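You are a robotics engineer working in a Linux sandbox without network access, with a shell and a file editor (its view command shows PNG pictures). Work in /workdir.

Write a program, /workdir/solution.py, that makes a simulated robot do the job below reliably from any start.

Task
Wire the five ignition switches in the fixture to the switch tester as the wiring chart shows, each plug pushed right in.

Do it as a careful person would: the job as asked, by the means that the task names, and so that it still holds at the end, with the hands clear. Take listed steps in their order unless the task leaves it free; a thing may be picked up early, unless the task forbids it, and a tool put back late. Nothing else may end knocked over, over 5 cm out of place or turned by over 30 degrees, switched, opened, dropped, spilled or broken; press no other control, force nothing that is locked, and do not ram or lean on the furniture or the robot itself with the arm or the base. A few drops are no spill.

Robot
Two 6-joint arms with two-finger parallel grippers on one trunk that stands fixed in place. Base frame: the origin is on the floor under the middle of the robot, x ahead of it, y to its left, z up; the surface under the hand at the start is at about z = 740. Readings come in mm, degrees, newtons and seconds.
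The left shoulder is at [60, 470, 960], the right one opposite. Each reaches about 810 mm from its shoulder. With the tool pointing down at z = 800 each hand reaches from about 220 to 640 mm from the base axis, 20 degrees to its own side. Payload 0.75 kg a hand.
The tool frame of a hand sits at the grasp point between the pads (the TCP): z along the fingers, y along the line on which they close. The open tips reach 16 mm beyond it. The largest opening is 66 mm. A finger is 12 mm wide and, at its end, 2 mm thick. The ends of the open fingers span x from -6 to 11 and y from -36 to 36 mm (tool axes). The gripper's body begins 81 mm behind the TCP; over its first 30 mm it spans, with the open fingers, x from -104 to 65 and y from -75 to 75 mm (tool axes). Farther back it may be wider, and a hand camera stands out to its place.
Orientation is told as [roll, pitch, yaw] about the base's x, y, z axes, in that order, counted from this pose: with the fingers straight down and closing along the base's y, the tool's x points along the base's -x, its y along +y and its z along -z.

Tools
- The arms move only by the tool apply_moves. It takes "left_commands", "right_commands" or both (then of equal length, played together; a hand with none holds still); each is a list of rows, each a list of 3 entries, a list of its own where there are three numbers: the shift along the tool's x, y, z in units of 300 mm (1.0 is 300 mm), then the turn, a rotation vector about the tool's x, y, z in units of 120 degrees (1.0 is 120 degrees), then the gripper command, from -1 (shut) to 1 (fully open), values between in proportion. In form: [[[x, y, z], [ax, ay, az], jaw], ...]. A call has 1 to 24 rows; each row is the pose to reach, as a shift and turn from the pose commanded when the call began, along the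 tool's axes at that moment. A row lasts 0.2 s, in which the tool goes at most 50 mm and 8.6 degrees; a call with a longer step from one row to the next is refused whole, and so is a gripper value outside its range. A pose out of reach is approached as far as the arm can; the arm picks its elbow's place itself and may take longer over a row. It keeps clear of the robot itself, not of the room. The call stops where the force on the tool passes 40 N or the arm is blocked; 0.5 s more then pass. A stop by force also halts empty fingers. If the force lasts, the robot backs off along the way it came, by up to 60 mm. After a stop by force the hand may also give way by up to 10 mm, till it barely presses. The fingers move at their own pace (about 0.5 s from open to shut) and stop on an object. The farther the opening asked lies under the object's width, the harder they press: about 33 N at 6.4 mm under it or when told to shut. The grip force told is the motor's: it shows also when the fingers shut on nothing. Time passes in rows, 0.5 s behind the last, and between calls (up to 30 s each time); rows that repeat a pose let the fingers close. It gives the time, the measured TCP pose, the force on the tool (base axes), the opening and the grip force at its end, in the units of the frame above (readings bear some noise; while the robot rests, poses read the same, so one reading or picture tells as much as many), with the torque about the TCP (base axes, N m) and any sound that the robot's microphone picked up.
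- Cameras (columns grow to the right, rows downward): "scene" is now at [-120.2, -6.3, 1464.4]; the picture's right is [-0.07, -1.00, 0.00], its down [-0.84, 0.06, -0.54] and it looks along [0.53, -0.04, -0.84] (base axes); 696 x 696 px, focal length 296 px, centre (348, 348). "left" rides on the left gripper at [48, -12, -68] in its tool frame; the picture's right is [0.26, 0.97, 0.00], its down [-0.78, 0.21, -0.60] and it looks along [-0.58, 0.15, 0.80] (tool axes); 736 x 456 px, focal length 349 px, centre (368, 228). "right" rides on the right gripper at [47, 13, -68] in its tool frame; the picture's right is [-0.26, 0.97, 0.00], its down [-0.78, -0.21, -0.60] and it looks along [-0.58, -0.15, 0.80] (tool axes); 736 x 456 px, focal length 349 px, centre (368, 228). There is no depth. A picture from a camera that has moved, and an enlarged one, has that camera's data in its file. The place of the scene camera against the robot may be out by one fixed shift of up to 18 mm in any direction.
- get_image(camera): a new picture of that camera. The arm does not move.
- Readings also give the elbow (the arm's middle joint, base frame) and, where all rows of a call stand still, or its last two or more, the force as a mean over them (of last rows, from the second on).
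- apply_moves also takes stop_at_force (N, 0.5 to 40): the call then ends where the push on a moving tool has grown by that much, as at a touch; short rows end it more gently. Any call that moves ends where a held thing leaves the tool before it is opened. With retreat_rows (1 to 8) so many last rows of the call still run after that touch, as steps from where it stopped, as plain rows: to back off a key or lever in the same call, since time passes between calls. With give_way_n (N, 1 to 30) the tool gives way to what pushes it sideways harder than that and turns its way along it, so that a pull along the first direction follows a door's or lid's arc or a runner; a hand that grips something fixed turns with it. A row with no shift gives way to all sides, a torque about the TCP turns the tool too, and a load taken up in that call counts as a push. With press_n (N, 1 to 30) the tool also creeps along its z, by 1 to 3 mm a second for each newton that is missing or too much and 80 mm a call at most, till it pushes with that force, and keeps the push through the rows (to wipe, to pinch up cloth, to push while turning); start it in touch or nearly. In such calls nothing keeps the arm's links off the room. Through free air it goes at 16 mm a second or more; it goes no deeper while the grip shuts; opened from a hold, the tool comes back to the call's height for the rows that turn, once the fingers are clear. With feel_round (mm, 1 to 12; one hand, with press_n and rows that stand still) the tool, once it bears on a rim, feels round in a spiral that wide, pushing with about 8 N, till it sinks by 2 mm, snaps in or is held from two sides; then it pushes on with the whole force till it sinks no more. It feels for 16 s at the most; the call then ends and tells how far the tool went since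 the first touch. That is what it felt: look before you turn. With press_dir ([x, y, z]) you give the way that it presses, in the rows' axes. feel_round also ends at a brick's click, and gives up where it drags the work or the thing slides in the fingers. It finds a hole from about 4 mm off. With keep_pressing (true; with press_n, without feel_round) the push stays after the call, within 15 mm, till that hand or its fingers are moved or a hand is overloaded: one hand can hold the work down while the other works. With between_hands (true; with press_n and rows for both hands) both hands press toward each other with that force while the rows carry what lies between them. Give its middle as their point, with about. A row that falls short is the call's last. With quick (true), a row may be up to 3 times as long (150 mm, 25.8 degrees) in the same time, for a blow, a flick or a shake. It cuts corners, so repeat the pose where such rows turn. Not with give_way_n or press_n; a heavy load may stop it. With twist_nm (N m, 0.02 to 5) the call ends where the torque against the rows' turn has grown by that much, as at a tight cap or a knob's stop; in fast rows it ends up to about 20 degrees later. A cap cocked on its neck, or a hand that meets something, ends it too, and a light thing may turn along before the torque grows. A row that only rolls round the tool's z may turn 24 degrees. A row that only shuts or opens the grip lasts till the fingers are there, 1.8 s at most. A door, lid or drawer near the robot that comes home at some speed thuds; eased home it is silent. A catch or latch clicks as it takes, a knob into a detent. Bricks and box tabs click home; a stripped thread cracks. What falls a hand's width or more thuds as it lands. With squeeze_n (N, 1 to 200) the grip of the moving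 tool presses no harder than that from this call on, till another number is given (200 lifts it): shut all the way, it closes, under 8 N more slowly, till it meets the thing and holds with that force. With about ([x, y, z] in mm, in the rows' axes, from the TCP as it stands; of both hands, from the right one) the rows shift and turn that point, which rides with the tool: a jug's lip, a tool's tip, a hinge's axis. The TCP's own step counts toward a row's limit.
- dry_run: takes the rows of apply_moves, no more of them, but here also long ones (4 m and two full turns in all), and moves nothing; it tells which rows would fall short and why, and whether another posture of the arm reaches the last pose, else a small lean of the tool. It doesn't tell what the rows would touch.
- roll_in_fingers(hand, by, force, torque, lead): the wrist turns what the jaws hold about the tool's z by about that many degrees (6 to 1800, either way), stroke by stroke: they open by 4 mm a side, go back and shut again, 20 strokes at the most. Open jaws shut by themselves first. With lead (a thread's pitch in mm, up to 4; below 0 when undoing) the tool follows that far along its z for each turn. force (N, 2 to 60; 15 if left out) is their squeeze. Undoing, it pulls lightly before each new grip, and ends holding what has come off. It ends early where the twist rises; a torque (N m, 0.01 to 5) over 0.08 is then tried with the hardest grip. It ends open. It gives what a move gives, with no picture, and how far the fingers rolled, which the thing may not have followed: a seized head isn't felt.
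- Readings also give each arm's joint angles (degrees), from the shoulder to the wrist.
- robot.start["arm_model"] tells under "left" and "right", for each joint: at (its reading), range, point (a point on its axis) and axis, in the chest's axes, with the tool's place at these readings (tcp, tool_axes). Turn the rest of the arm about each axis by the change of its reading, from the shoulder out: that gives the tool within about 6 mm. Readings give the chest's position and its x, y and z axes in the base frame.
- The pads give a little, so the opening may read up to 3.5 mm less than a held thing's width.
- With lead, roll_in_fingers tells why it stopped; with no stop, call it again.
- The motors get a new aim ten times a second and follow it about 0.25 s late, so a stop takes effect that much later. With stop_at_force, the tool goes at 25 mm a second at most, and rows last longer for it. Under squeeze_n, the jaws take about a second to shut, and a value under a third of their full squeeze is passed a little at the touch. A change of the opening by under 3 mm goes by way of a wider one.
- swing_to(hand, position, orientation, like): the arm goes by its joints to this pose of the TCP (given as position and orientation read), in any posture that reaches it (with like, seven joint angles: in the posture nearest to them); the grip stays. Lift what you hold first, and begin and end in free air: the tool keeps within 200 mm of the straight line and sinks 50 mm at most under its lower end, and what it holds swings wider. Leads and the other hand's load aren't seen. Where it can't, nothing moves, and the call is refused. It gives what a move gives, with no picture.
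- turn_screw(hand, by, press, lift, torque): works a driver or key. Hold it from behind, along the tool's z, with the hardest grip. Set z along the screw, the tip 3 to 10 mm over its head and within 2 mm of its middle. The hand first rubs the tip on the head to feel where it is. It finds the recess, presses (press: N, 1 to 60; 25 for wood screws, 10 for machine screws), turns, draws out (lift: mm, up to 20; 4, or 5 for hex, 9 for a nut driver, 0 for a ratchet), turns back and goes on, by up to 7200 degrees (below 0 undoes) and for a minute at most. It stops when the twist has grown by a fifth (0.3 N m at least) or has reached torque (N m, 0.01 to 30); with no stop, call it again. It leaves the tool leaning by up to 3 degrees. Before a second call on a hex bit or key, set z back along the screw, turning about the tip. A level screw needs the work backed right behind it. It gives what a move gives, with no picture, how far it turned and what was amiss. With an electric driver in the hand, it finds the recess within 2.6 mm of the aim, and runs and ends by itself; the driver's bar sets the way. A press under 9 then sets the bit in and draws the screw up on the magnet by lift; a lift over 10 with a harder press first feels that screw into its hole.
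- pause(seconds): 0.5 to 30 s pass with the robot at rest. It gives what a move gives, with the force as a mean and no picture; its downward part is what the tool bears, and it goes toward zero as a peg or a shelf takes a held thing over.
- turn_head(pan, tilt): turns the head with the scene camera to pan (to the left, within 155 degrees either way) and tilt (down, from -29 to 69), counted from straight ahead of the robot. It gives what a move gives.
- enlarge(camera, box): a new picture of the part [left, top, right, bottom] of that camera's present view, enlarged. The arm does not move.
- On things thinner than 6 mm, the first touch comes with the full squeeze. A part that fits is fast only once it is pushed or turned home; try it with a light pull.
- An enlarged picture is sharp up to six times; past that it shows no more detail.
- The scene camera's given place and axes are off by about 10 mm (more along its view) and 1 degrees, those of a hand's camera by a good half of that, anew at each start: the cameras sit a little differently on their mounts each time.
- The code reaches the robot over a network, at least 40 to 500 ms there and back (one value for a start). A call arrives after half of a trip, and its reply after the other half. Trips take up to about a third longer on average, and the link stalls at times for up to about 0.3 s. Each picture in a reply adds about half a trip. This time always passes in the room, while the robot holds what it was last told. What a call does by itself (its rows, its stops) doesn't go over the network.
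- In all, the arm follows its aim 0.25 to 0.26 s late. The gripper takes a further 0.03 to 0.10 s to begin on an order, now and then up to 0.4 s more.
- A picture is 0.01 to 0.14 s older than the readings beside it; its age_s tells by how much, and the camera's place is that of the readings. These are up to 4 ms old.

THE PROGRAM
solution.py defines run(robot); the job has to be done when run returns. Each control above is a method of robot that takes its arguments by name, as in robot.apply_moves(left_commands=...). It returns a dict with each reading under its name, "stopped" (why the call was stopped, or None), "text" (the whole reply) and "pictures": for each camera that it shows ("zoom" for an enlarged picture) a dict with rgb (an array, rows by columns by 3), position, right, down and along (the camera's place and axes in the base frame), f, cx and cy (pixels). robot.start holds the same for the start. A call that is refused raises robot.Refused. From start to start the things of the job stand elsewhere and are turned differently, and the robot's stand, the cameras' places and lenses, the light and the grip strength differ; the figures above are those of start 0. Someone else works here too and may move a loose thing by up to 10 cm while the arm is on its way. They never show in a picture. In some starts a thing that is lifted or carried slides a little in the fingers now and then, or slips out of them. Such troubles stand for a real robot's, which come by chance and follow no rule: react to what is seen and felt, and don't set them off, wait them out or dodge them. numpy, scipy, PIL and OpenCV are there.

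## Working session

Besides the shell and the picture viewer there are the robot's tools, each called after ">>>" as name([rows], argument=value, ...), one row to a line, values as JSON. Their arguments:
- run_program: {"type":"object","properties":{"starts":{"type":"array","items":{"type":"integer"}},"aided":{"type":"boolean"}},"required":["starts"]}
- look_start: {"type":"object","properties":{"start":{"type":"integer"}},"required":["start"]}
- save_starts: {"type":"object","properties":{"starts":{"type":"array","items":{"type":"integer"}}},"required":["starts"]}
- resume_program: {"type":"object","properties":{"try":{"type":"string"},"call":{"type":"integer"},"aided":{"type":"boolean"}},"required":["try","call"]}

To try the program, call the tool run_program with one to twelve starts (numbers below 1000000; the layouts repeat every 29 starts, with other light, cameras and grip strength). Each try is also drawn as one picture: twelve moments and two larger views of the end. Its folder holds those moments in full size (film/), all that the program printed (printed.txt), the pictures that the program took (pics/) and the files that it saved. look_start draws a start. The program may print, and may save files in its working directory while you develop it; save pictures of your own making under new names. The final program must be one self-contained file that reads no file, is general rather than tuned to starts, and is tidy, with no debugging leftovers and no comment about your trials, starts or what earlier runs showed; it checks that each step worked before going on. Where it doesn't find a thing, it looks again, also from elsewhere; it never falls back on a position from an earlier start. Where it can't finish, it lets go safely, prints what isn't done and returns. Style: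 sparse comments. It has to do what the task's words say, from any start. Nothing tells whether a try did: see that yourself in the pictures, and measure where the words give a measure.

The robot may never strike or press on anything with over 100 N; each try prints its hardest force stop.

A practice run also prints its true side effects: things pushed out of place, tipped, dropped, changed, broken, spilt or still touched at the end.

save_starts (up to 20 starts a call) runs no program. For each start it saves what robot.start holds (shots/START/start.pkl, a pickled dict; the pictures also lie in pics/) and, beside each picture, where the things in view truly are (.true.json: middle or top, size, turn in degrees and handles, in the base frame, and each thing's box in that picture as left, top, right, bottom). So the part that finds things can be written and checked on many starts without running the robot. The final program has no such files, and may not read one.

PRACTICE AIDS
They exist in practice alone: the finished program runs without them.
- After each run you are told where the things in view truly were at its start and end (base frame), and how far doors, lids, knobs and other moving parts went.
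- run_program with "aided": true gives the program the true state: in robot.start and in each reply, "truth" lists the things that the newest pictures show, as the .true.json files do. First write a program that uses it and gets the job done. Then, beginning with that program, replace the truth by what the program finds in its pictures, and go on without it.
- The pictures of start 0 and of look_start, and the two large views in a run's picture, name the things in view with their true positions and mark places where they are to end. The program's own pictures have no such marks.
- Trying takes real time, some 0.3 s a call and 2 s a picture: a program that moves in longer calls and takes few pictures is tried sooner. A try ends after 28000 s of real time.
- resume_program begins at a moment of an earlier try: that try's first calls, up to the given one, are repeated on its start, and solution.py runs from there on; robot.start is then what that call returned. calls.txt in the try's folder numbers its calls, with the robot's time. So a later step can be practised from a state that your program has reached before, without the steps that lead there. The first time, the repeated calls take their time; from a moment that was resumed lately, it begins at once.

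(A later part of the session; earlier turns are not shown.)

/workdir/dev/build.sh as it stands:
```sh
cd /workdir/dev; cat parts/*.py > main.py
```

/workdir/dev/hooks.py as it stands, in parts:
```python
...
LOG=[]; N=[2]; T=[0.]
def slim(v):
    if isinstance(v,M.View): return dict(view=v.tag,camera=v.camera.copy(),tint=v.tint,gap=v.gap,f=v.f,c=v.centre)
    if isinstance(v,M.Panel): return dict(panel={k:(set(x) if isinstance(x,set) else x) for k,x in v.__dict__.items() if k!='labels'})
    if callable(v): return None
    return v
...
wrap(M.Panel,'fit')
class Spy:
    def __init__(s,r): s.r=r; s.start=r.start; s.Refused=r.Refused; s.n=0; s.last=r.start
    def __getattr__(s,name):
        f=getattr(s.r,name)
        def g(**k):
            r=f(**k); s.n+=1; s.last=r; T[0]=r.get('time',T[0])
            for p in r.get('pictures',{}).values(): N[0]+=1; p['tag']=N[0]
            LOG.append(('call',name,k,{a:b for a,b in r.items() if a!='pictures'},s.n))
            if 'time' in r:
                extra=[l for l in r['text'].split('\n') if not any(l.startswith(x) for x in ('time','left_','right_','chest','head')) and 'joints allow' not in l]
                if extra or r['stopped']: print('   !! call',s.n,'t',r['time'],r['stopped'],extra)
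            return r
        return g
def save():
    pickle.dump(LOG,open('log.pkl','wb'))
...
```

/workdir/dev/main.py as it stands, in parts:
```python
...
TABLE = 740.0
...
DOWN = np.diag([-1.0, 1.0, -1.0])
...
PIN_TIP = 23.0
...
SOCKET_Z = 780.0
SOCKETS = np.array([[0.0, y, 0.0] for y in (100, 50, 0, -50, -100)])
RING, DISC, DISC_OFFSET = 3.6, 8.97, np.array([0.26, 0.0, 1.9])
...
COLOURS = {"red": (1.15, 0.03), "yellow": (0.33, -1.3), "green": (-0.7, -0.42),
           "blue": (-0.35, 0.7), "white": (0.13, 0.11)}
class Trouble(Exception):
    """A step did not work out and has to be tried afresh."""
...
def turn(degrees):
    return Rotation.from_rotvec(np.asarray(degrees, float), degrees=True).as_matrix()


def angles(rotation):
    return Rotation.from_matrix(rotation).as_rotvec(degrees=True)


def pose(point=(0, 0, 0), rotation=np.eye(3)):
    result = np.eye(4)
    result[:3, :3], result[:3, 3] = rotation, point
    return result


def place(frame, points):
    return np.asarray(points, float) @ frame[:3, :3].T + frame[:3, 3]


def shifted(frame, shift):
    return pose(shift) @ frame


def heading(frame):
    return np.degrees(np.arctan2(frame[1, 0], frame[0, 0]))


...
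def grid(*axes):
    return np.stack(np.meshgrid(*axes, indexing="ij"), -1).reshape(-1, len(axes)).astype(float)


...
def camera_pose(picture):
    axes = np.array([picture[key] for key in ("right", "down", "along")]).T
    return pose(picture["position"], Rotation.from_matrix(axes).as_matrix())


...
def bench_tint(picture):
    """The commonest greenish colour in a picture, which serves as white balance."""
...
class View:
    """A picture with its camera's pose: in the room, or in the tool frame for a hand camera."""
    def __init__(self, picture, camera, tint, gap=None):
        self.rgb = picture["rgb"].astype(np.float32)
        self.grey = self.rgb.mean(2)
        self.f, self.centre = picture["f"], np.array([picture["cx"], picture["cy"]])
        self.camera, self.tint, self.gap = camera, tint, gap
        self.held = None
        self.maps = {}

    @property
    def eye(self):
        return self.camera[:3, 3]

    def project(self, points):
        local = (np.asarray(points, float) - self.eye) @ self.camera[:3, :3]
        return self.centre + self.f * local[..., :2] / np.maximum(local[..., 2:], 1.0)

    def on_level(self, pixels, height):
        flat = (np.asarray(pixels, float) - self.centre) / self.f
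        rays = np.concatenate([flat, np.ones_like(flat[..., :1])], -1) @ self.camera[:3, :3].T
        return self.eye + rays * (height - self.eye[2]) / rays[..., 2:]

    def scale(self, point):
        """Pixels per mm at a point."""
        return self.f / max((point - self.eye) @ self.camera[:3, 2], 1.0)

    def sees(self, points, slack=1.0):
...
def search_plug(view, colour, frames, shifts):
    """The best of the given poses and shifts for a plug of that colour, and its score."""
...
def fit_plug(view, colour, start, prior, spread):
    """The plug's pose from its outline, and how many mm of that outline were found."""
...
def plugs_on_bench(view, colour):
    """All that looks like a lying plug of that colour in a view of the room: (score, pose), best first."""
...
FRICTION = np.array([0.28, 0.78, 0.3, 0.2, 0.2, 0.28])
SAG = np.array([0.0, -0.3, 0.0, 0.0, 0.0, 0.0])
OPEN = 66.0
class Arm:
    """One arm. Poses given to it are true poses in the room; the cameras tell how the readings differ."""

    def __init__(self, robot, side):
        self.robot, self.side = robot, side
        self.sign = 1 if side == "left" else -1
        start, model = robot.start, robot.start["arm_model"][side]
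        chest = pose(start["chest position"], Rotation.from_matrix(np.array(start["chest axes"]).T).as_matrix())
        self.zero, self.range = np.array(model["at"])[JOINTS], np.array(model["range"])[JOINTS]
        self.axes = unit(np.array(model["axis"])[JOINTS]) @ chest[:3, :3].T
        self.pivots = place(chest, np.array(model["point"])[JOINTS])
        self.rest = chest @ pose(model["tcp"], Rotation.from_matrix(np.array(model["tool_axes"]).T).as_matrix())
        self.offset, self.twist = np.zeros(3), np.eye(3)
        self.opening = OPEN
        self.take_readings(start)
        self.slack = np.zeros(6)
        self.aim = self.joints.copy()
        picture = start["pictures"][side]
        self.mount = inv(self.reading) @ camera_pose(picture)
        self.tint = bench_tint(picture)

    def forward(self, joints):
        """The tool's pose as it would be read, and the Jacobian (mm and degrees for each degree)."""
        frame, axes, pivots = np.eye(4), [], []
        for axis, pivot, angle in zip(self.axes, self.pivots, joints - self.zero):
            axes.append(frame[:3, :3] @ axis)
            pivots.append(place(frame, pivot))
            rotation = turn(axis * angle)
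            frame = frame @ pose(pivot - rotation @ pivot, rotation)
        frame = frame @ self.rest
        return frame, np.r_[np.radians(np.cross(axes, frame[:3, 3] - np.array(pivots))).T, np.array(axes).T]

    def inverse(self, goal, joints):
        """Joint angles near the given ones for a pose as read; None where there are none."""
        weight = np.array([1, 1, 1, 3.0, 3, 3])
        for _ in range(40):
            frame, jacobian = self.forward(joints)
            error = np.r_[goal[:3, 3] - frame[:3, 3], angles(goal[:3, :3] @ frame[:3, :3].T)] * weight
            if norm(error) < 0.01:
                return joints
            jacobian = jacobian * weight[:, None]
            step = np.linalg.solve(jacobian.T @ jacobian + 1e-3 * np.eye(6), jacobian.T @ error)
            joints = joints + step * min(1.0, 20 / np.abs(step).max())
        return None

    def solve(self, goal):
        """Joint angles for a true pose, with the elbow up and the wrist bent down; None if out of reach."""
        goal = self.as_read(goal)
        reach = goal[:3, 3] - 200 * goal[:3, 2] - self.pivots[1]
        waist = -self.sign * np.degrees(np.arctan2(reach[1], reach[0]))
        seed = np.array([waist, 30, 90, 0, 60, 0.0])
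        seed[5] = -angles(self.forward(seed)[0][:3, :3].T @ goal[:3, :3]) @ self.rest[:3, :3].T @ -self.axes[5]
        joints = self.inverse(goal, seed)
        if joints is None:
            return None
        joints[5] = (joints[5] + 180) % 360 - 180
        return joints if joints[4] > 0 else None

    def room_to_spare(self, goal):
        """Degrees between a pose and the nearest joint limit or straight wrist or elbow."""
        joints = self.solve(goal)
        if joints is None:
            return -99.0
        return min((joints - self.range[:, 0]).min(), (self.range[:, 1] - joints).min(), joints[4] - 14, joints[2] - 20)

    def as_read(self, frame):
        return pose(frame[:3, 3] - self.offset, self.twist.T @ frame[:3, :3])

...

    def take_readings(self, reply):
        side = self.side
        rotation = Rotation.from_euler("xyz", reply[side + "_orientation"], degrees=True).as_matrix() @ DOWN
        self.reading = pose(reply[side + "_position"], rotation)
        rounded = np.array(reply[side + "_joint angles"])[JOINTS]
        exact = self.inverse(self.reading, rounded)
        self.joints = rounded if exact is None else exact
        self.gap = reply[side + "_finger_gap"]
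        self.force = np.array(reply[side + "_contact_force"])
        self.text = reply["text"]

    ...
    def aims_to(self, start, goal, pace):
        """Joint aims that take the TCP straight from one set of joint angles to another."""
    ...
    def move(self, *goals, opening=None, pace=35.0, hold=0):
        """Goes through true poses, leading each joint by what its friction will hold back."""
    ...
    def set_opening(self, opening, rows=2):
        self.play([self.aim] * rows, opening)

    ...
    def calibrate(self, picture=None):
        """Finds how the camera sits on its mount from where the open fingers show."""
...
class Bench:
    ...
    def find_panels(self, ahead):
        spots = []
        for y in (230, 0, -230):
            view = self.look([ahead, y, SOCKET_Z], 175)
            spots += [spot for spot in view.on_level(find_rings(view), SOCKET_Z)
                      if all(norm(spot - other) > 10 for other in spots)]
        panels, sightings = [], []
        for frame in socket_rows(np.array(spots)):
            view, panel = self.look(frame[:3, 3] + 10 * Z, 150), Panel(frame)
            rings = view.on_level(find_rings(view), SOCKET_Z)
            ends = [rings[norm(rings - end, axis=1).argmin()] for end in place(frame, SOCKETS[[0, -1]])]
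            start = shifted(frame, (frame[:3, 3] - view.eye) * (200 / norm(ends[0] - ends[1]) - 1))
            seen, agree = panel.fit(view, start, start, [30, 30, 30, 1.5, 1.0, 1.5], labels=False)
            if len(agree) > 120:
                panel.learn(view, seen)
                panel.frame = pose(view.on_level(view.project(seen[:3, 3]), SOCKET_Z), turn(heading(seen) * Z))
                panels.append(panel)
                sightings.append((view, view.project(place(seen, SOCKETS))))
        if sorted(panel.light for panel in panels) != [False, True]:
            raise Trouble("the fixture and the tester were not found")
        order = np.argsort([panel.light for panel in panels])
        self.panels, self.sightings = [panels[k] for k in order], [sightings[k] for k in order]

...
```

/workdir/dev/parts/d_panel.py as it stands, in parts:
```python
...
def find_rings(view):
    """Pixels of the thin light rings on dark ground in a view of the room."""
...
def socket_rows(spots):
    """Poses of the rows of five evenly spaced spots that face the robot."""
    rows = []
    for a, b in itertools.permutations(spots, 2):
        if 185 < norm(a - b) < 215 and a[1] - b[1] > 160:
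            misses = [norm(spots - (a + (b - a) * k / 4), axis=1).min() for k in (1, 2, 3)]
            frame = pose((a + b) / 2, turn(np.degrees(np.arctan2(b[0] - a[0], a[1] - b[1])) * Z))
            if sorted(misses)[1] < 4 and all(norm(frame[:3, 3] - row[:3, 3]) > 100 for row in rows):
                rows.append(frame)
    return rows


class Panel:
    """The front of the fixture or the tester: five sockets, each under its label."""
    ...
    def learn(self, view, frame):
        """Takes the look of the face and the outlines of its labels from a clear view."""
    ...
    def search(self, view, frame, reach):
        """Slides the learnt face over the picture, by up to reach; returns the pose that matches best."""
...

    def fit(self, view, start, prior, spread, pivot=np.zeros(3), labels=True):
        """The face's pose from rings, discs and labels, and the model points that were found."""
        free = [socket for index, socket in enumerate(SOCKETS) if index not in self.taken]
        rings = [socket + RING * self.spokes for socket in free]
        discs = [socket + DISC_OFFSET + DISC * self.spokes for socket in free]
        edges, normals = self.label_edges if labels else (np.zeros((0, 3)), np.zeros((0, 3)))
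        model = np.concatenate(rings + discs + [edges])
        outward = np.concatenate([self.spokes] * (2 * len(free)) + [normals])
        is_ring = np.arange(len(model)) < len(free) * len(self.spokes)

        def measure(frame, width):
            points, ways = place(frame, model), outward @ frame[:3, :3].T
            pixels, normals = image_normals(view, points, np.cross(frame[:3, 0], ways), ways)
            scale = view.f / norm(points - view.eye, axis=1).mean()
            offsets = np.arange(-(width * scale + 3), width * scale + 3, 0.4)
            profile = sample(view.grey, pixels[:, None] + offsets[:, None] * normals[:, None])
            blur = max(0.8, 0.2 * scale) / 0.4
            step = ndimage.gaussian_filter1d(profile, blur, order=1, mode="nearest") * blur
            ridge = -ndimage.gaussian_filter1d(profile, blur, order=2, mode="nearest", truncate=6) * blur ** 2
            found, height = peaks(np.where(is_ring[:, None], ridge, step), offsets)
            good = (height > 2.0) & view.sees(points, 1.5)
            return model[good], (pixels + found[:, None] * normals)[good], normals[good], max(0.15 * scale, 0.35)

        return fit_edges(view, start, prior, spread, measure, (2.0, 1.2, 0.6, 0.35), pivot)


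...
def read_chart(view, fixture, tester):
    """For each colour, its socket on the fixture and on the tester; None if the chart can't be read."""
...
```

```bash
cd /workdir/dev
python - <<'E'
p='parts/a_base.py'; s=open(p).read()
s=s.replace("return Rotation.from_rotvec(np.asarray(degrees, float), degrees=True).as_matrix()","return cv2.Rodrigues(np.radians(np.array(degrees, float)))[0]")
open(p,'w').write(s)

p='parts/e_arm.py'; s=open(p).read()
s=s.replace('''    """One arm. Poses given to it are true poses in the room; the cameras tell how the readings differ."""''','''    """One arm. Its poses are true ones: the readings plus a bias for each joint and a local offset."""''')
s=s.replace("self.offset, self.twist = np.zeros(3), np.eye(3)","self.bias, self.offset = np.zeros(6), np.zeros(3)")
s=s.replace("goal = self.as_read(goal)","goal = shifted(goal, -self.offset)")
s=s.replace("""        joints[5] = (joints[5] + 180) % 360 - 180
""","""        joints = (joints - self.bias + 180) % 360 - 180
""")
a=s.index("    def as_read"); b=s.index("    def take_readings")
s=s[:a]+'''    @property
    def tool(self):
        return shifted(self.forward(self.joints + self.bias)[0], self.offset)

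    def locate(self, seen, known):
        """Takes note that a point seen in the tool frame lies at a known place."""
        self.offset = self.offset + known - place(self.tool, seen)

'''+s[b:]
s=s.replace('''"""The tool's pose as it would be read, and the Jacobian (mm and degrees for each degree)."""''','''"""The tool's pose, and the Jacobian (mm and degrees for each degree)."""''')
s=s.replace("for a pose as read; None","for a pose; None")
open(p,'w').write(s)
E
cat > parts/f_survey.py <<'E'
# ---------------------------------------------------------------- the workplace

TILT = 27.0
BIAS_SPREAD = np.array([2.0, 1.5, 1.5, 4.0, 3.0, 3.0])


def tool_rotation(yaw=0.0, tilt=TILT, lean=0.0):
    """Fingers down, tilted toward the heading yaw, and leant about that heading."""
    return turn(yaw * Z) @ turn(lean * X) @ turn(-tilt * Y) @ DOWN


def park(arm):
    arm.move(pose([290, 430 * arm.sign, 1000], tool_rotation(0, 10)), opening=OPEN, pace=45)


class Bench:
    """Where the boxes stand and how the scene camera and the arms err, from all that was seen so far."""

    def __init__(self, robot, arms):
        self.robot, self.arms = robot, arms
        self.picture = robot.start["pictures"]["scene"]
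        self.tint = bench_tint(self.picture)
        self.correction = np.eye(4)
        self.panels, self.chart = [], None
        self.scene_sightings, self.hand_sightings = [], []

    def look(self, centre, radius):
        whole = View(self.picture, camera_pose(self.picture) @ self.correction, self.tint)
        size = whole.grey.shape[0]
        half = min(size / 2, radius * whole.scale(np.array(centre, float)))
        middle = np.clip(whole.project(centre), half, size - half)
        box = np.r_[middle - half, middle + half].round().astype(int).tolist()
        picture = self.robot.enlarge(camera="scene", box=box)["pictures"]["zoom"]
        return View(picture, camera_pose(picture) @ self.correction, self.tint)

    def find_panels(self, ahead, radius):
        """Finds the fixture, with its light labels, and the tester, with its dark ones."""
        spots, found = [], {}
        for y in (230, 0, -230):
            view = self.look([ahead, y, SOCKET_Z], radius)
            spots += [spot for spot in view.on_level(find_rings(view), SOCKET_Z)
                      if all(norm(spot - other) > 10 for other in spots)]
        for frame in socket_rows(np.array(spots)):
            view, panel = self.look(frame[:3, 3] + 10 * Z, 150), Panel(frame)
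            start = shifted(frame, (frame[:3, 3] - view.eye) * (200 / frame_span(frame, spots) - 1))
            seen, agree = panel.fit(view, start, start, [30, 30, 30, 1.5, 0.01, 1.5], labels=False)
            if len(agree) > 180:
                panel.learn(view, seen)
                found[panel.light] = panel, (view, view.camera.copy(), view.project(place(seen, SOCKETS)))
        if len(found) == 2:
            self.panels, self.scene_sightings = zip(found[False], found[True])
            self.adjust()
        return len(found) == 2

    def adjust(self):
        """Fits the scene camera's error, the boxes' places and the joints' biases to all sightings."""
        def apply(x):
            self.correction = pose(x[:3], turn(x[3:6]))
            for panel, part in zip(self.panels, x[6:12].reshape(2, 3)):
                panel.frame = pose([*part[:2], SOCKET_Z], turn(part[2] * Z))
            for arm, bias in zip(self.arms, x[12:].reshape(2, 6)):
                arm.bias = bias.copy()

        def misfit(x):
            apply(x)
            errors = [x[:3] / 14, x[3:6] / 0.8, x[12:] / np.tile(BIAS_SPREAD, 2)]
            for panel, (view, camera, pixels) in zip(self.panels, self.scene_sightings):
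                view.camera = camera @ self.correction
                errors.append((view.project(place(panel.frame, SOCKETS)) - pixels).ravel() / 0.7)
            for arm, joints, panel, seen, point, doubt in self.hand_sightings:
                face = arm.forward(joints + arm.bias)[0] @ seen
                errors += [(place(face, point) - place(panel.frame, point)) / 1.5,
                           np.degrees(face[:3, 1] - panel.frame[:3, 1]) / doubt]
            return np.concatenate(errors)

        start = np.concatenate([self.correction[:3, 3], angles(self.correction[:3, :3])]
                               + [[*panel.frame[:2, 3], heading(panel.frame)] for panel in self.panels]
                               + [arm.bias for arm in self.arms])
        apply(least_squares(misfit, start, method="lm").x)

    def sight(self, arm, panel, view, reach, learn=True):
        """Finds a face in a hand's view and corrects that arm by it. Returns the face in the tool frame."""
        prior = inv(arm.tool) @ panel.frame
        start = panel.search(view, prior, reach) if reach else prior
        spread = [30, 30, 30, 4, 0.05, 4] if learn else [4, 4, 4, 0.5, 0.05, 0.5]
        seen, agree = panel.fit(view, start, prior, spread, place(inv(prior), np.zeros(3)))
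        if len(agree) < max(50, 0.55 * panel.in_sight(view, seen)):
            return None
        point = agree.mean(0)
        if learn:
            self.hand_sightings.append((arm, arm.joints, panel, seen, point, 0.3 + 15 / (agree[:, 1].std() + 1)))
            self.adjust()
        arm.locate(place(seen, point), place(panel.frame, point))
        return seen

    def inspect(self, arm, panel):
        """Looks at a face from several sides, which shows how that arm's joints err."""
        found = 0
        for back, aside, height, yaw, tilt in ((125, 0, 125, 0, 32), (110, -40, 115, 35, 15), (115, 70, 85, -25, 42),
                                               (150, 30, 140, 0, 25), (150, -30, 150, 15, 30), (110, 0, 150, 0, 15)):
            goal = panel.frame @ pose([-back, aside * arm.sign, height], tool_rotation(yaw * arm.sign, tilt))
            if found < 3 and arm.room_to_spare(goal) > 3:
                arm.move(goal, opening=10, hold=1)
                found += self.sight(arm, panel, arm.look(), 60) is not None
        arm.offset = np.zeros(3)
        park(arm)
        if not found:
            raise Trouble(f"the {arm.side} camera did not find the sockets")

    def survey(self):
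        if not any(self.find_panels(*region) for region in ((500, 175), (560, 190), (440, 190), (520, 240))):
            raise Trouble("the fixture and the tester were not found")
        middle = np.mean([panel.frame[:3, 3] for panel in self.panels], 0)
        for aside, radius in ((0, 270), (0, 380), (120, 280), (-120, 280), (0, 320)):
            self.chart = self.chart or read_chart(self.look(middle + [190, aside, 150], radius), *self.panels)
        if not self.chart:
            raise Trouble("the chart could not be read")
        for panel in self.panels:
            self.inspect(self.arm_for(panel), panel)

    def arm_for(self, panel):
        return self.arms[int(panel.frame[1, 3] < np.mean([other.frame[1, 3] for other in self.panels]))]

    def overview(self):
        return [self.look([380, y, TABLE], 330) for y in (250, -250)]


E
python - <<'E'
p='/workdir/dev/parts/d_panel.py'; s=open(p).read()
s=s.replace('''    """Poses of the rows of five evenly spaced spots that face the robot."""''','''    """The pose and the length of each row of five evenly spaced spots that faces the robot."""''')
s=s.replace("if 185 < norm(a - b) < 215 and","if 185 < norm(a - b) < 220 and")
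s=s.replace("norm(frame[:3, 3] - row[:3, 3]) > 100 for row in rows):\n                rows.append(frame)","norm(frame[:3, 3] - row[:3, 3]) > 100 for row, _ in rows):\n                rows.append((frame, norm(a - b)))")
a=s.index("    def fit(self"); b=s.index("        def measure(frame, width):",a)
s=s[:a]+'''    def model(self, labels=True):
        """Points on the free sockets' rings and discs and on the labels, their normals, and which are rings."""
        free = [socket for index, socket in enumerate(SOCKETS) if index not in self.taken]
        rings = [socket + RING * self.spokes for socket in free]
        discs = [socket + DISC_OFFSET + DISC * self.spokes for socket in free]
        edges, normals = self.label_edges if labels else (np.zeros((0, 3)), np.zeros((0, 3)))
        points = np.concatenate(rings + discs + [edges])
        outward = np.concatenate([self.spokes] * (2 * len(free)) + [normals])
        return points, outward, np.arange(len(points)) < len(free) * len(self.spokes)

    def in_sight(self, view, frame):
        return view.sees(place(frame, self.model()[0]), 1.5).sum()

    def fit(self, view, start, prior, spread, pivot=np.zeros(3), labels=True):
        """The face's pose from rings, discs and labels, and the model points that were found."""
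        model, outward, is_ring = self.model(labels)

'''+s[b:]
open(p,'w').write(s)
p='/workdir/dev/parts/f_survey.py'; s=open(p).read()
s=s.replace("for frame in socket_rows(np.array(spots)):","for frame, length in socket_rows(np.array(spots)):").replace("frame_span(frame, spots)","length")
open(p,'w').write(s)
E
sh build.sh; cat > ../solution.py <<'E'
import sys; sys.path.insert(0,'/workdir/dev')
import hooks, traceback
from main import *
import main as M
def job(robot):
    arms=[Arm(robot,s) for s in ('left','right')]
    for a in arms: a.calibrate(robot.start['pictures'][a.side]); park(a)
    b=Bench(robot,arms); b.survey()
    print(b.chart=={'red': (0, 1), 'yellow': (1, 0), 'green': (2, 3), 'blue': (3, 4), 'white': (4, 2)},len(b.hand_sightings),[(p.frame[:2,3],round(heading(p.frame),1)) for p in b.panels],arms[0].bias,arms[1].bias)
    vs=b.overview(); T=robot.start['truth']; E=[]
    for c in COLOURS:
        for v in vs:
            for sc,fr in M.plugs_on_bench(v,c):
                t=np.array([x['centre'] for x in T if x['name']==c+' plug']); d=fr[:3,3]-t[norm(t-fr[:3,3],axis=1).argmin()]
                if norm(d)<40 and sc>.8: E.append(d)
                else: print(c,round(sc,2),fr[:2,3],end='; ')
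    print(len(E),np.mean(E,0),np.std(E,0))
def run(robot):
    try: job(hooks.Spy(robot))
    except Exception: traceback.print_exc(file=sys.stdout)
    hooks.save()
E
```

```text
(no output)
```

>>> run_program(starts=[12,0,2,7], aided=true)

```text
start 12: the program ran to its end; ended at 46 s after 24 calls; force stops 0; side effects: none; picture: runs/008_start12/film.png
truly, at the start (base frame, mm): red lead middle [403.0, -129.0, 743.0]; red plug middle [438.0, 139.0, 748.0], turned 165.0 degrees; red plug middle [396.0, -401.0, 746.0], turned 19.0 degrees; yellow lead middle [432.0, -43.0, 743.0]; yellow plug middle [415.0, 228.0, 746.0], turned -63.0 degrees; yellow plug middle [448.0, -314.0, 746.0], turned -125.0 degrees; green lead middle [265.0, -92.0, 743.0]; green plug middle [252.0, 180.0, 746.0], turned -142.0 degrees; green plug middle [279.0, -363.0, 746.0], turned -67.0 degrees; blue lead middle [380.0, 62.0, 744.0]; blue plug middle [415.0, 331.0, 746.0], turned 14.0 degrees; blue plug middle [350.0, -207.0, 747.0], turned -95.0 degrees; white lead middle [345.0, -64.0, 744.0]; white plug middle [304.0, 199.0, 746.0], turned -175.0 degrees; white plug middle [420.0, -325.0, 747.0], turned -76.0 degrees; switch fixture middle [505.0, 143.0, 797.0], turned -85.0 degrees
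truly, at the end (base frame, mm): red lead middle [403.0, -129.0, 743.0]; red plug middle [438.0, 139.0, 748.0], turned 165.0 degrees; red plug middle [396.0, -401.0, 746.0], turned 19.0 degrees; yellow lead middle [432.0, -43.0, 743.0]; yellow plug middle [415.0, 228.0, 746.0], turned -63.0 degrees; yellow plug middle [448.0, -314.0, 746.0], turned -125.0 degrees; green lead middle [265.0, -92.0, 743.0]; green plug middle [252.0, 180.0, 746.0], turned -142.0 degrees; green plug middle [279.0, -363.0, 746.0], turned -67.0 degrees; blue lead middle [380.0, 62.0, 744.0]; blue plug middle [415.0, 331.0, 746.0], turned 14.0 degrees; blue plug middle [350.0, -207.0, 747.0], turned -95.0 degrees; white lead middle [345.0, -64.0, 744.0]; white plug middle [304.0, 199.0, 746.0], turned -175.0 degrees; white plug middle [420.0, -325.0, 747.0], turned -76.0 degrees; dial hub middle [333.0, -550.0, 745.0], turned -90.0 degrees
True 6 [(array([451.8, 145.3]), np.float64(5.2)), (array([ 486.6, -173.4]), np.float64(0.2))] [ 0.9 -0.   0.3 -3.6  2.6 -0.1] [-1.5 -0.2  0.1  5.1  1.4 -0.1]
yellow 0.58 [ 325. -540.]; blue 0.53 [ 520.  -581.5]; white 0.46 [541.  275.5]; white 0.52 [ 481.  -582.5]; white 0.5 [ 522.5 -566.5]; white 0.47 [562.  51.]; white 0.47 [ 487.  -561.5]; 10 [-6.8  6.   0.1] [1.3 0.8 0.7]

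start 0: the program ran to its end; ended at 43 s after 24 calls; force stops 0; side effects: none; picture: runs/008_start0/film.png
truly, at the start (base frame, mm): red lead middle [388.0, 70.0, 743.0]; red plug middle [382.0, 342.0, 746.0], turned -105.0 degrees; red plug middle [394.0, -202.0, 746.0], turned -41.0 degrees; yellow lead middle [468.0, -81.0, 743.0]; yellow plug middle [493.0, 190.0, 746.0], turned -77.0 degrees; yellow plug middle [442.0, -351.0, 746.0], turned -170.0 degrees; green lead middle [287.0, 65.0, 743.0]; green plug middle [315.0, 334.0, 746.0], turned -153.0 degrees; green plug middle [278.0, -206.0, 746.0], turned -82.0 degrees; blue lead middle [322.0, -15.0, 743.0]; blue plug middle [271.0, 250.0, 747.0], turned -74.0 degrees; blue plug middle [354.0, -284.0, 746.0], turned -148.0 degrees; white lead middle [436.0, 42.0, 743.0]; white plug middle [446.0, 313.0, 746.0], turned -146.0 degrees; white plug middle [426.0, -230.0, 746.0], turned -51.0 degrees; switch tester middle [588.0, -130.0, 797.0], turned -90.0 degrees
truly, at the end (base frame, mm): red lead middle [388.0, 70.0, 743.0]; red plug middle [382.0, 342.0, 746.0], turned -105.0 degrees; red plug middle [394.0, -202.0, 746.0], turned -41.0 degrees; yellow lead middle [468.0, -81.0, 743.0]; yellow plug middle [493.0, 190.0, 746.0], turned -77.0 degrees; yellow plug middle [442.0, -351.0, 746.0], turned -170.0 degrees; green lead middle [287.0, 65.0, 743.0]; green plug middle [315.0, 334.0, 746.0], turned -153.0 degrees; green plug middle [278.0, -206.0, 746.0], turned -82.0 degrees; blue lead middle [322.0, -15.0, 743.0]; blue plug middle [271.0, 250.0, 747.0], turned -74.0 degrees; blue plug middle [354.0, -284.0, 746.0], turned -148.0 degrees; white lead middle [436.0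, 42.0, 743.0]; white plug middle [446.0, 313.0, 746.0], turned -146.0 degrees; white plug middle [426.0, -230.0, 746.0], turned -51.0 degrees; dial hub middle [383.0, -500.0, 745.0], turned -90.0 degrees
True 6 [(array([521.2, 190.8]), np.float64(2.2)), (array([ 541.7, -124.1]), np.float64(0.3))] [-0.6 -0.1  0.1 -0.4  1.6  2.1] [ 0.3 -0.1  0.   1.5 -0.9 -0.5]
yellow 0.46 [ 442. -561.]; blue 0.63 [ 600.5 -610. ]; blue 0.53 [ 578.5 -530. ]; white 0.5 [625.5 271.5]; white 0.47 [625.5 327. ]; white 0.46 [627.5 215.5]; white 0.45 [628. 159.]; white 0.55 [ 578. -514.]; 10 [-1.4  4.8  0.4] [1.5 0.7 0.3]

start 2: the program ran to its end; ended at 43 s after 24 calls; force stops 0; side effects: none; picture: runs/008_start2/film.png
truly, at the start (base frame, mm): red lead middle [338.0, -113.0, 743.0]; red plug middle [308.0, 157.0, 746.0], turned -98.0 degrees; red plug middle [367.0, -383.0, 746.0], turned -25.0 degrees; yellow lead middle [465.0, -134.0, 744.0]; yellow plug middle [403.0, 128.0, 747.0], turned -68.0 degrees; yellow plug middle [510.0, -401.0, 746.0], turned -171.0 degrees; green lead middle [263.0, -148.0, 743.0]; green plug middle [275.0, 124.0, 746.0], turned -147.0 degrees; green plug middle [252.0, -419.0, 746.0], turned -72.0 degrees; blue lead middle [427.0, 53.0, 744.0]; blue plug middle [464.0, 320.0, 746.0], turned -40.0 degrees; blue plug middle [410.0, -211.0, 746.0], turned -161.0 degrees; white lead middle [420.0, -46.0, 743.0]; white plug middle [447.0, 221.0, 746.0], turned -25.0 degrees; white plug middle [380.0, -312.0, 746.0], turned -98.0 degrees; switch fixture middle [538.0, 140.0, 797.0], turned -90.0 degrees
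truly, at the end (base frame, mm): red lead middle [338.0, -113.0, 743.0]; red plug middle [308.0, 157.0, 746.0], turned -98.0 degrees; red plug middle [367.0, -383.0, 746.0], turned -25.0 degrees; yellow lead middle [465.0, -134.0, 744.0]; yellow plug middle [403.0, 128.0, 747.0], turned -68.0 degrees; yellow plug middle [510.0, -401.0, 746.0], turned -171.0 degrees; green lead middle [263.0, -148.0, 743.0]; green plug middle [275.0, 124.0, 746.0], turned -147.0 degrees; green plug middle [252.0, -419.0, 746.0], turned -72.0 degrees; blue lead middle [427.0, 53.0, 744.0]; blue plug middle [464.0, 320.0, 746.0], turned -40.0 degrees; blue plug middle [410.0, -211.0, 746.0], turned -161.0 degrees; white lead middle [420.0, -46.0, 743.0]; white plug middle [447.0, 221.0, 746.0], turned -25.0 degrees; white plug middle [380.0, -312.0, 746.0], turned -98.0 degrees; dial hub middle [333.0, -550.0, 745.0], turned -90.0 degrees
True 6 [(array([492. , 149.2]), np.float64(0.6)), (array([ 496.4, -170.8]), np.float64(0.6))] [ 0.7  0.3  0.  -5.2  1.8 -1.8] [ 1.5  0.5 -0.3 -1.3 -2.5 -0.1]
blue 0.73 [ 530.5 -577.5]; white 0.52 [ 499.5 -565.5]; white 0.51 [ 509.5 -622. ]; white 0.48 [ 528.5 -558. ]; 10 [1.8 7.5 0.4] [3.7 0.9 0.3]

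start 7: the program ran to its end; ended at 46 s after 25 calls; force stops 0; side effects: none; picture: runs/008_start7/film.png
truly, at the start (base frame, mm): red lead middle [395.0, -16.0, 744.0]; red plug middle [382.0, 255.0, 746.0], turned 133.0 degrees; red plug middle [393.0, -287.0, 746.0], turned 64.0 degrees; yellow lead middle [486.0, 96.0, 744.0]; yellow plug middle [475.0, 368.0, 746.0], turned 119.0 degrees; yellow plug middle [505.0, -175.0, 746.0], turned 37.0 degrees; green lead middle [326.0, -34.0, 743.0]; green plug middle [294.0, 236.0, 746.0], turned -137.0 degrees; green plug middle [359.0, -303.0, 746.0], turned -57.0 degrees; blue lead middle [489.0, 41.0, 743.0]; blue plug middle [505.0, 308.0, 746.0], turned -98.0 degrees; blue plug middle [433.0, -223.0, 746.0], turned 17.0 degrees; white lead middle [408.0, 87.0, 744.0]; white plug middle [398.0, 357.0, 746.0], turned -62.0 degrees; white plug middle [428.0, -179.0, 746.0], turned 178.0 degrees; switch tester middle [588.0, -80.0, 797.0], turned -90.0 degrees
truly, at the end (base frame, mm): red lead middle [395.0, -16.0, 744.0]; red plug middle [382.0, 255.0, 746.0], turned 133.0 degrees; red plug middle [393.0, -287.0, 746.0], turned 64.0 degrees; yellow lead middle [486.0, 96.0, 744.0]; yellow plug middle [475.0, 368.0, 746.0], turned 119.0 degrees; yellow plug middle [505.0, -175.0, 746.0], turned 37.0 degrees; green lead middle [326.0, -34.0, 743.0]; green plug middle [294.0, 236.0, 746.0], turned -137.0 degrees; green plug middle [359.0, -303.0, 746.0], turned -57.0 degrees; blue lead middle [489.0, 41.0, 743.0]; blue plug middle [505.0, 308.0, 746.0], turned -98.0 degrees; blue plug middle [433.0, -223.0, 746.0], turned 17.0 degrees; white lead middle [408.0, 87.0, 744.0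]; white plug middle [398.0, 357.0, 746.0], turned -62.0 degrees; white plug middle [428.0, -179.0, 746.0], turned 178.0 degrees; dial hub middle [383.0, -450.0, 745.0], turned -90.0 degrees
True 6 [(array([539.4, 218.5]), np.float64(0.7)), (array([553.9, -74.7]), np.float64(0.2))] [-0.5 -0.   0.1 -1.1 -2.2 -1.4] [-0.6 -0.1 -0.3  3.2 -3.7  2. ]
blue 0.59 [ 590.  -482.5]; blue 0.59 [ 611.  -555.5]; white 0.49 [429.   15.5]; white 0.52 [ 555.  -456.5]; white 0.51 [ 590.  -462.5]; white 0.49 [417.  12.]; white 0.48 [ 649. -591.]; 10 [10.8  5.   0.5] [0.7 0.5 0. ]
```

```bash
cd /workdir/dev && sed -i 's/BIAS_SPREAD = np.array(\[2.0, 1.5, 1.5, 4.0, 3.0, 3.0\])/BIAS_SPREAD = np.array([0.8, 0.7, 0.7, 3.5, 3.0, 2.5])/' parts/f_survey.py && cat > parts/g_grasp.py <<'E'
# ---------------------------------------------------------------- picking up

# Where a well held plug lies in the tool frame.
WELL_HELD = pose([3.9, 0, 12.0], tool_rotation().T)


def box_points(low, high, step=12.0):
    return grid(*(np.linspace(a, b, int((b - a) / step) + 2) for a, b in zip(low, high)))


def finger_points(opening, ups):
    return np.array([[x, side * (opening / 2 + thick), 16 - up] for up in ups for side in (-1, 1)
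                     for x in (-1.4 - 0.36 * up, 8.3 + 0.25 * up) for thick in (0, 2.5 + 0.43 * min(up, 48))])


HAND = np.concatenate([box_points((-24, -76, -112), (24, 76, -78)), box_points((-104, -25, -150), (-20, 25, -95), 25),
                       box_points((24, -26, -100), (66, 26, -63), 20), box_points((-35, -35, -210), (35, 35, -112), 35)])


def clearance(bench, tool, opening):
    """The least distance from the hand to the boxes and to the plugs that are in them."""
    points = place(tool, np.r_[HAND, finger_points(opening, range(0, 91, 10))])
    least = np.inf
    for panel in bench.panels:
        boxes = ([((0, -135, -60), (90, 135, 35)), ((22, -116, 0), (68, 116, 74))] if panel.light
                 else [((0, -135, -60), (90, 135, 75))])
        boxes += [(SOCKETS[index] - [42, 7, 7], SOCKETS[index] + [0, 7, 7]) for index in panel.taken]
        local = place(inv(panel.frame), points)
        for low, high in boxes:
            beyond = np.maximum(np.subtract(low, local), local - high)
            least = min(least, (norm(beyond.clip(0), axis=1) + beyond.max(1).clip(None, 0)).min())
    return least


def grasp_pose(plug, yaw, tilt, lean, opening):
    """The tool's pose round a lying plug, with the fingertips just off the bench."""
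    rotation = tool_rotation(heading(plug) + yaw, tilt, lean)
    tool = pose(plug[:3, 3] - rotation @ WELL_HELD[:3, 3], rotation)
    spare = place(tool, finger_points(opening, [0]))[:, 2].min() - (TABLE + 1.0)
    return tool @ pose([0, 0, -spare / rotation[2, 2]])


def plan_grasp(bench, arm, plug):
    """The plainest grasp that the arm reaches and that keeps clear of the boxes: (cost, pose, opening)."""
    options = sorted((abs(yaw) / 10 + abs(yaw) ** 2 / 400 + abs(lean) / 5 + abs(tilt - TILT) / 3, yaw, tilt, lean)
                     for yaw in range(-30, 31, 6) for tilt in (TILT, TILT - 6, TILT + 7) for lean in range(-36, 37, 6))
    best = (np.inf, None, None)
    for cost, yaw, tilt, lean in options:
        if cost >= best[0]:
            break
        opening = 24 + 0.15 * (abs(yaw) + abs(lean))
        tool = grasp_pose(plug, yaw, tilt, lean, opening)
        room = clearance(bench, tool, opening)
        cost += 0.6 * max(0, 12 - room) + 2 * max(0, 5 - room)
        if cost < best[0]:
            spare = min(arm.room_to_spare(shifted(tool, up * Z)) for up in (0, 70))
            cost += 0.5 * max(0, 8 - spare)
            if spare > 2 and cost < best[0]:
                best = (cost, tool, opening)
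                print('', end='')
    return best


def find_lying(arm, colour, plug, reach):
    """Looks for a lying plug near where it is expected. Returns its pose in the tool frame, or None."""
    back = inv(arm.tool)
    view = arm.look()
    steps = np.arange(-1, 1.01, 1 / 14) * reach
    frames = [back @ plug @ pose([0, 0, up], turn(yaw * Z)) for yaw in (-24, -12, 0, 12, 24) for up in (-9, 0, 9)]
    score, frame = search_plug(view, colour, frames, grid(steps, steps, [0]) @ back[:3, :3].T)
    frame, found = fit_plug(view, colour, frame, frame, [8, 8, 8, 2, 1.5, 10])
    print(f'    lying score {score:.2f} found {found:.0f}', place(arm.tool, frame[:3, 3]) - plug[:3, 3], angles(plug[:3, :3].T @ (arm.tool @ frame)[:3, :3]))
    return frame if score > 0.5 and found > 35 else None


def find_held(arm, colour, expected):
    """The pose of the plug in the fingers, or None."""
    view = arm.look(expected[:3, 3], 90)
    steps = np.arange(-6, 6.1, 1.0)
    frames = [expected @ pose(rotation=turn([0, pitch, 0])) for pitch in (-12, -6, 0, 6, 12)]
    score, frame = search_plug(view, colour, frames, grid(steps, [-1, 0, 1], steps))
    frame, found = fit_plug(view, colour, frame, expected, [5, 1, 5, 3, 5, 2])
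    print(f'    held score {score:.2f} found {found:.0f}', frame[:3, 3], angles(WELL_HELD[:3, :3].T @ frame[:3, :3]), 'gap', arm.gap)
    return frame if found > 20 else None


def pick(bench, arm, colour, plug):
    """Picks a plug up and returns its pose in the tool frame."""
    arm.offset = np.zeros(3)
    for back, up, reach in ((40, 60, 35), (8, 26, 12)):
        cost, tool, opening = plan_grasp(bench, arm, plug)
        if tool is None:
            raise Trouble(f"the {arm.side} hand can't get at the {colour} plug")
        hover = shifted(tool, up * Z - back * plug[:3, 0])
        way = [shifted(hover, 70 * Z)] if arm.tool[2, 3] > 900 else []
        arm.move(*way, hover, opening=opening, hold=1, pace=45 if way else 20)
        seen = find_lying(arm, colour, plug, reach)
        if seen is None:
            raise Trouble(f"the {colour} plug is not where it was")
        arm.locate(seen[:3, 3], plug[:3, 3])
        plug = pose(plug[:3, 3], turn(heading(arm.tool @ seen) * Z))
    cost, tool, opening = plan_grasp(bench, arm, plug)
    print('    cost', round(cost, 1), 'clear', round(clearance(bench, tool, opening)))
    arm.move(shifted(tool, 14 * Z), tool, pace=10, hold=1)
    print('    at grasp', place(inv(arm.tool), plug[:3, 3]), arm.force)
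    arm.set_opening(0, 3)
    expected = inv(arm.tool) @ plug
    expected[1, 3] = 0
    arm.move(shifted(tool, 50 * Z), pace=20, hold=1)
    held = find_held(arm, colour, expected)
    if held is None or not 9 < arm.gap < 15:
        raise Trouble(f"the {colour} plug is not in the fingers")
    return held


E
cat > ../solution.py <<'E'
import sys; sys.path.insert(0,'/workdir/dev')
import hooks, traceback
from main import *
import main as M
def insert(b,arm,panel,index,colour,held,mode):
    def goal(short,up=0):
        plug=panel.frame@pose(SOCKETS[index]+[-PIN_TIP-short,0,up])
        return plug@inv(held)
    print('    spare',arm.room_to_spare(goal(-10)))
    arm.move(shifted(arm.tool,[-30,0,50]),goal(60,70),goal(35,25),hold=1)
    for k,(short,reach,learn) in enumerate(((8,25,True),(8,0,False),(None,0,False))):
        v=arm.look(); h2,f=M.fit_plug(v,colour,held,held,[2,1,2,2,3,2]); v.held=held
        o=arm.offset.copy(); t0=arm.tool; seen=b.sight(arm,panel,v,reach,learn)
        print('    look',seen is not None,'tip',place(inv(panel.frame)@t0@held,PIN_TIP*X)-SOCKETS[index],'->',place(inv(seen)@held,PIN_TIP*X)-SOCKETS[index],angles((inv(seen)@held)[:3,:3]),'held',f,h2[:3,3])
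        if k==0: held=find_held(arm,colour,held)
        if short: arm.move(goal(short),pace=8,hold=1)
    def state(s): print('    ',s,place(inv(panel.frame)@arm.tool@held,PIN_TIP*X)-SOCKETS[index],angles((inv(panel.frame)@arm.tool@held)[:3,:3]),arm.force,arm.gap)
    q=arm.solve(goal(8)); state('start')
    for d in (2,-3,-8,-13,-18,-24,-30):
        j=arm.solve(goal(d)); aim=j+SAG+np.sign(j-q)*FRICTION
        arm.play(arm.aims_to(arm.aim,aim,5)+[aim]); state(d)
        if d in(-13,-30): arm.look()
    b.look(place(panel.frame,SOCKETS[index]),80)
    arm.play([arm.joints+SAG]*3); state('relax')
    for d in (-4,2,8):
        j=arm.solve(goal(d)); aim=j+SAG
        arm.play(arm.aims_to(arm.aim,aim,5)+[aim]); state(d)
    for d in (-24,):
        j=arm.solve(goal(d)); aim=j+SAG+np.sign(j-q)*FRICTION
        arm.play(arm.aims_to(arm.aim,aim,5)+[aim]); state(d)
    arm.play([arm.joints+SAG]*3); arm.set_opening(26,3); arm.look(); panel.taken.add(index)
    arm.move(shifted(arm.tool,[-15,0,35]),hold=1); arm.look()
    arm.move(shifted(arm.tool,[-40,0,70])); park(arm)
    b.look(place(panel.frame,SOCKETS[index]),80)
def job(robot):
    arms=[Arm(robot,s) for s in ('left','right')]
    for a in arms: a.calibrate(robot.start['pictures'][a.side]); park(a)
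    b=Bench(robot,arms); b.survey()
    for c in ('red',):
      for k,panel in enumerate(b.panels):
        arm=b.arm_for(panel); vs=b.overview()
        sc,plug=max((x for v in vs for x in M.plugs_on_bench(v,c) if x[1][1,3]*arm.sign>0),key=lambda x:x[0])
        print(c,arm.side,plug[:3,3],round(heading(plug)))
        held=pick(b,arm,c,plug)
        insert(b,arm,panel,b.chart[c][k],c,held,0)
def run(robot):
    try: job(hooks.Spy(robot))
    except Exception: traceback.print_exc(file=sys.stdout)
    hooks.save()
E
python - <<'E'
s=open('/workdir/dev/hooks.py').read()
s=s.replace("class Spy:","""op=M.Arm.play
def play(self,aims,*a,**k):
    try: op(self,aims,*a,**k)
    finally: LOG.append(('play',[self.side],{},dict(aim=np.array(aims[-1]),joints=self.joints.copy(),force=self.force,tool=self.tool,gap=self.gap,J=self.forward(self.joints)[1]),T[0]))
M.Arm.play=play
class Spy:""")
s=s.replace("v.gap,f=v.f","v.gap,held=v.held,f=v.f")
open('/workdir/dev/hooks.py','w').write(s)
E
sh build.sh
```

```text
(no output)
```

>>> run_program(starts=[0])

```text
start 0: the program ran to its end; ended at 102 s after 74 calls; force stops 0; side effects: st red lead b is still touched; picture: runs/009_start0/film.png
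truly, at the start (base frame, mm): red lead middle [388.0, 70.0, 743.0]; red plug middle [382.0, 342.0, 746.0], turned -105.0 degrees; red plug middle [394.0, -202.0, 746.0], turned -41.0 degrees; yellow lead middle [468.0, -81.0, 743.0]; yellow plug middle [493.0, 190.0, 746.0], turned -77.0 degrees; yellow plug middle [442.0, -351.0, 746.0], turned -170.0 degrees; green lead middle [287.0, 65.0, 743.0]; green plug middle [315.0, 334.0, 746.0], turned -153.0 degrees; green plug middle [278.0, -206.0, 746.0], turned -82.0 degrees; blue lead middle [322.0, -15.0, 743.0]; blue plug middle [271.0, 250.0, 747.0], turned -74.0 degrees; blue plug middle [354.0, -284.0, 746.0], turned -148.0 degrees; white lead middle [436.0, 42.0, 743.0]; white plug middle [446.0, 313.0, 746.0], turned -146.0 degrees; white plug middle [426.0, -230.0, 746.0], turned -51.0 degrees; switch tester middle [588.0, -130.0, 797.0], turned -90.0 degrees
truly, at the end (base frame, mm): red lead middle [391.0, 90.0, 756.0]; red plug middle [482.0, 323.0, 748.0], turned -130.0 degrees; red plug middle [480.0, -83.0, 803.0], turned -29.0 degrees; yellow lead middle [468.0, -81.0, 743.0]; yellow plug middle [493.0, 190.0, 746.0], turned -77.0 degrees; yellow plug middle [442.0, -351.0, 746.0], turned -170.0 degrees; green lead middle [287.0, 65.0, 743.0]; green plug middle [315.0, 334.0, 746.0], turned -153.0 degrees; green plug middle [278.0, -206.0, 746.0], turned -82.0 degrees; blue lead middle [322.0, -15.0, 743.0]; blue plug middle [271.0, 250.0, 747.0], turned -74.0 degrees; blue plug middle [354.0, -284.0, 746.0], turned -148.0 degrees; white lead middle [436.0, 42.0, 743.0]; white plug middle [446.0, 313.0, 747.0], turned 89.0 degrees; white plug middle [426.0, -230.0, 746.0], turned 70.0 degrees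; switch tester middle [588.0, -130.0, 797.0], turned -90.0 degrees
8 [10.2  0.7 -2.3] [0.7 1.  0.3] [-17.5   5.7   9.1] 11.9
   !! call 46 t 70.4 None ['heard: snap']
     -24 [14.8  0.9 -3.4] [0.7 1.2 0.3] [-19.    6.1   8.9] 11.9
     -30 [15.7  0.7 -4.8] [1.1 2.1 0.4] [-27.3   7.9  13.8] 11.9
     relax [15.3  0.6 -4.5] [1.2 2.  0.9] [ 2.1 -2.2 -0.9] 11.9
     -4 [ 8.3  0.5 -4. ] [0.1 0.  0.6] [ 8.8 -3.8 -7.3] 11.9
   !! call 52 t 75.7 None ['heard: pop']
     2 [ 1.7  1.1 -2. ] [ 0.3 -0.   0.8] [ 7.4 -2.8 -4.6] 11.9
     8 [-5.5  2.1 -2. ] [ 0.3 -0.2  0.8] [ 8.  -3.3 -3.6] 11.9
     -24 [ 6.7 -2.9 -8.1] [ 0.8  1.9 -0. ] [-22.1   5.9   6.2] 11.9
red right [ 394.  -170.   746.5] -80
    lying score 0.98 found 60 [ 0.8 -2.  -2.2] [ 1.8  0.6 -1.2]
    lying score 1.00 found 61 [-1.  -0.4 -0.7] [-0.7  0.4 -0.6]
    cost 0.0 clear 79
    at grasp [ 5.  -0.8 14.4] [-6.1 -4.8  9. ]
    held score 0.99 found 26 [ 3.7 -1.  13.8] [-0.5 -4.1  1.2] gap 12.0
    spare 16.35847965403096
Traceback (most recent call last):
ValueError: not enough values to unpack (expected 2, got 0)

During handling of the above exception, another exception occurred:

Traceback (most recent call last):
  File "solution.py", line 47, in run
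    try: job(hooks.Spy(robot))
         ~~~^^^^^^^^^^^^^^^^^^
  File "solution.py", line 45, in job
    insert(b,arm,panel,b.chart[c][k],c,held,0)
    ~~~~~~^^^^^^^^^^^^^^^^^^^^^^^^^^^^^^^^^^^^
  File "solution.py", line 14, in insert
    print('    look',seen is not None,'tip',place(inv(panel.frame)@t0@held,PIN_TIP*X)-SOCKETS[index],'->',place(inv(seen)@held,PIN_TIP*X)-SOCKETS[index],angles((inv(seen)@held)[:3,:3]),'held',f,h2[:3,3])
                                                                                                                ~~~^^^^^^
numpy.linalg.LinAlgError: 0-dimensional array given. Array must be at least two-dimensional
```

```bash
cd /workdir/dev && head -22 ../runs/009_start0/printed.txt; python show.py 009_start0 28 99 3 600 fit,fit_plug; ls ../runs/009_start0/pics | grep png | tr '\n' ' '
```

```text
red left [378.  346.5 746.5] 92
    lying score 1.00 found 63 [-1.3  4.6 -4.5] [-0.8  0.1 -0.4]
    lying score 1.00 found 60 [-0.2 -0.9  0.9] [ 0.1 -1.   0.1]
    cost 0.0 clear 61
    at grasp [ 5.3  1.4 15.3] [-6.2  1.8 13.1]
    held score 0.99 found 26 [ 4.9  0.9 13.5] [ 1.4 -2.6  0.5] gap 12.0
    spare 6.60614395182057
    look True tip [-35.8   1.7  21.6] -> [-38.4   5.   17.3] [-0.1  0.   0.4] held 28.0 [ 4.2  0.9 14.9]
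    held score 0.95 found 28 [ 4.6  0.8 14. ] [ 0.8 -3.6  0.3] gap 12.0
    look True tip [-9.8 -0.7 -1.2] -> [-9.7 -0.6 -1. ] [0.  0.4 0.3] held 23.5 [ 4.2  1.  14.7]
    look True tip [-6.3 -1.5  1. ] -> [-6.7 -1.9  0.6] [-0.2 -0.2 -0.1] held 26.0 [ 4.8  0.7 13.3]
     start [-6.4 -1.8  0.6] [-0.2 -0.2 -0.3] [ 0.4 -0.5 -2.1] 12.0
     2 [-0.9  2.   0.7] [0.2 0.  0.3] [-5.7  2.9  2.4] 12.0
     -3 [ 2.   0.3 -0.2] [0.2 0.  0.4] [-6.6  3.5  2.5] 12.0
     -8 [ 6.2 -0.  -1.1] [0.2 0.1 0.2] [-6.6  2.7  2.6] 12.0
     -13 [ 8.6  0.5 -1.9] [0.5 0.6 0.4] [-11.2   4.7   4.5] 11.9
     -18 [10.2  0.7 -2.3] [0.7 1.  0.3] [-17.5   5.7   9.1] 11.9
   !! call 46 t 70.4 None ['heard: snap']
     -24 [14.8  0.9 -3.4] [0.7 1.2 0.3] [-19.    6.1   8.9] 11.9
     -30 [15.7  0.7 -4.8] [1.1 2.1 0.4] [-27.3   7.9  13.8] 11.9
     relax [15.3  0.6 -4.5] [1.2 2.  0.9] [ 2.1 -2.2 -0.9] 11.9
     -4 [ 8.3  0.5 -4. ] [0.1 0.  0.6] [ 8.8 -3.8 -7.3] 11.9
11
000_left.png 000_right.png 000_scene.png 003_zoom.png 004_zoom.png 006_zoom.png 007_zoom.png 008_zoom.png 009_zoom.png 011_left.png 014_left.png 016_left.png 020_right.png 023_right.png 026_right.png 028_zoom.png 029_zoom.png 032_left.png 034_left.png 039_zoom.png 042_left.png 043_zoom.png 045_left.png 047_left.png 053_left.png 058_left.png 059_zoom.png 069_left.png 071_left.png 075_zoom.png 076_zoom.png 077_zoom.png 080_right.png 082_right.png 087_zoom.png 090_right.png 
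```

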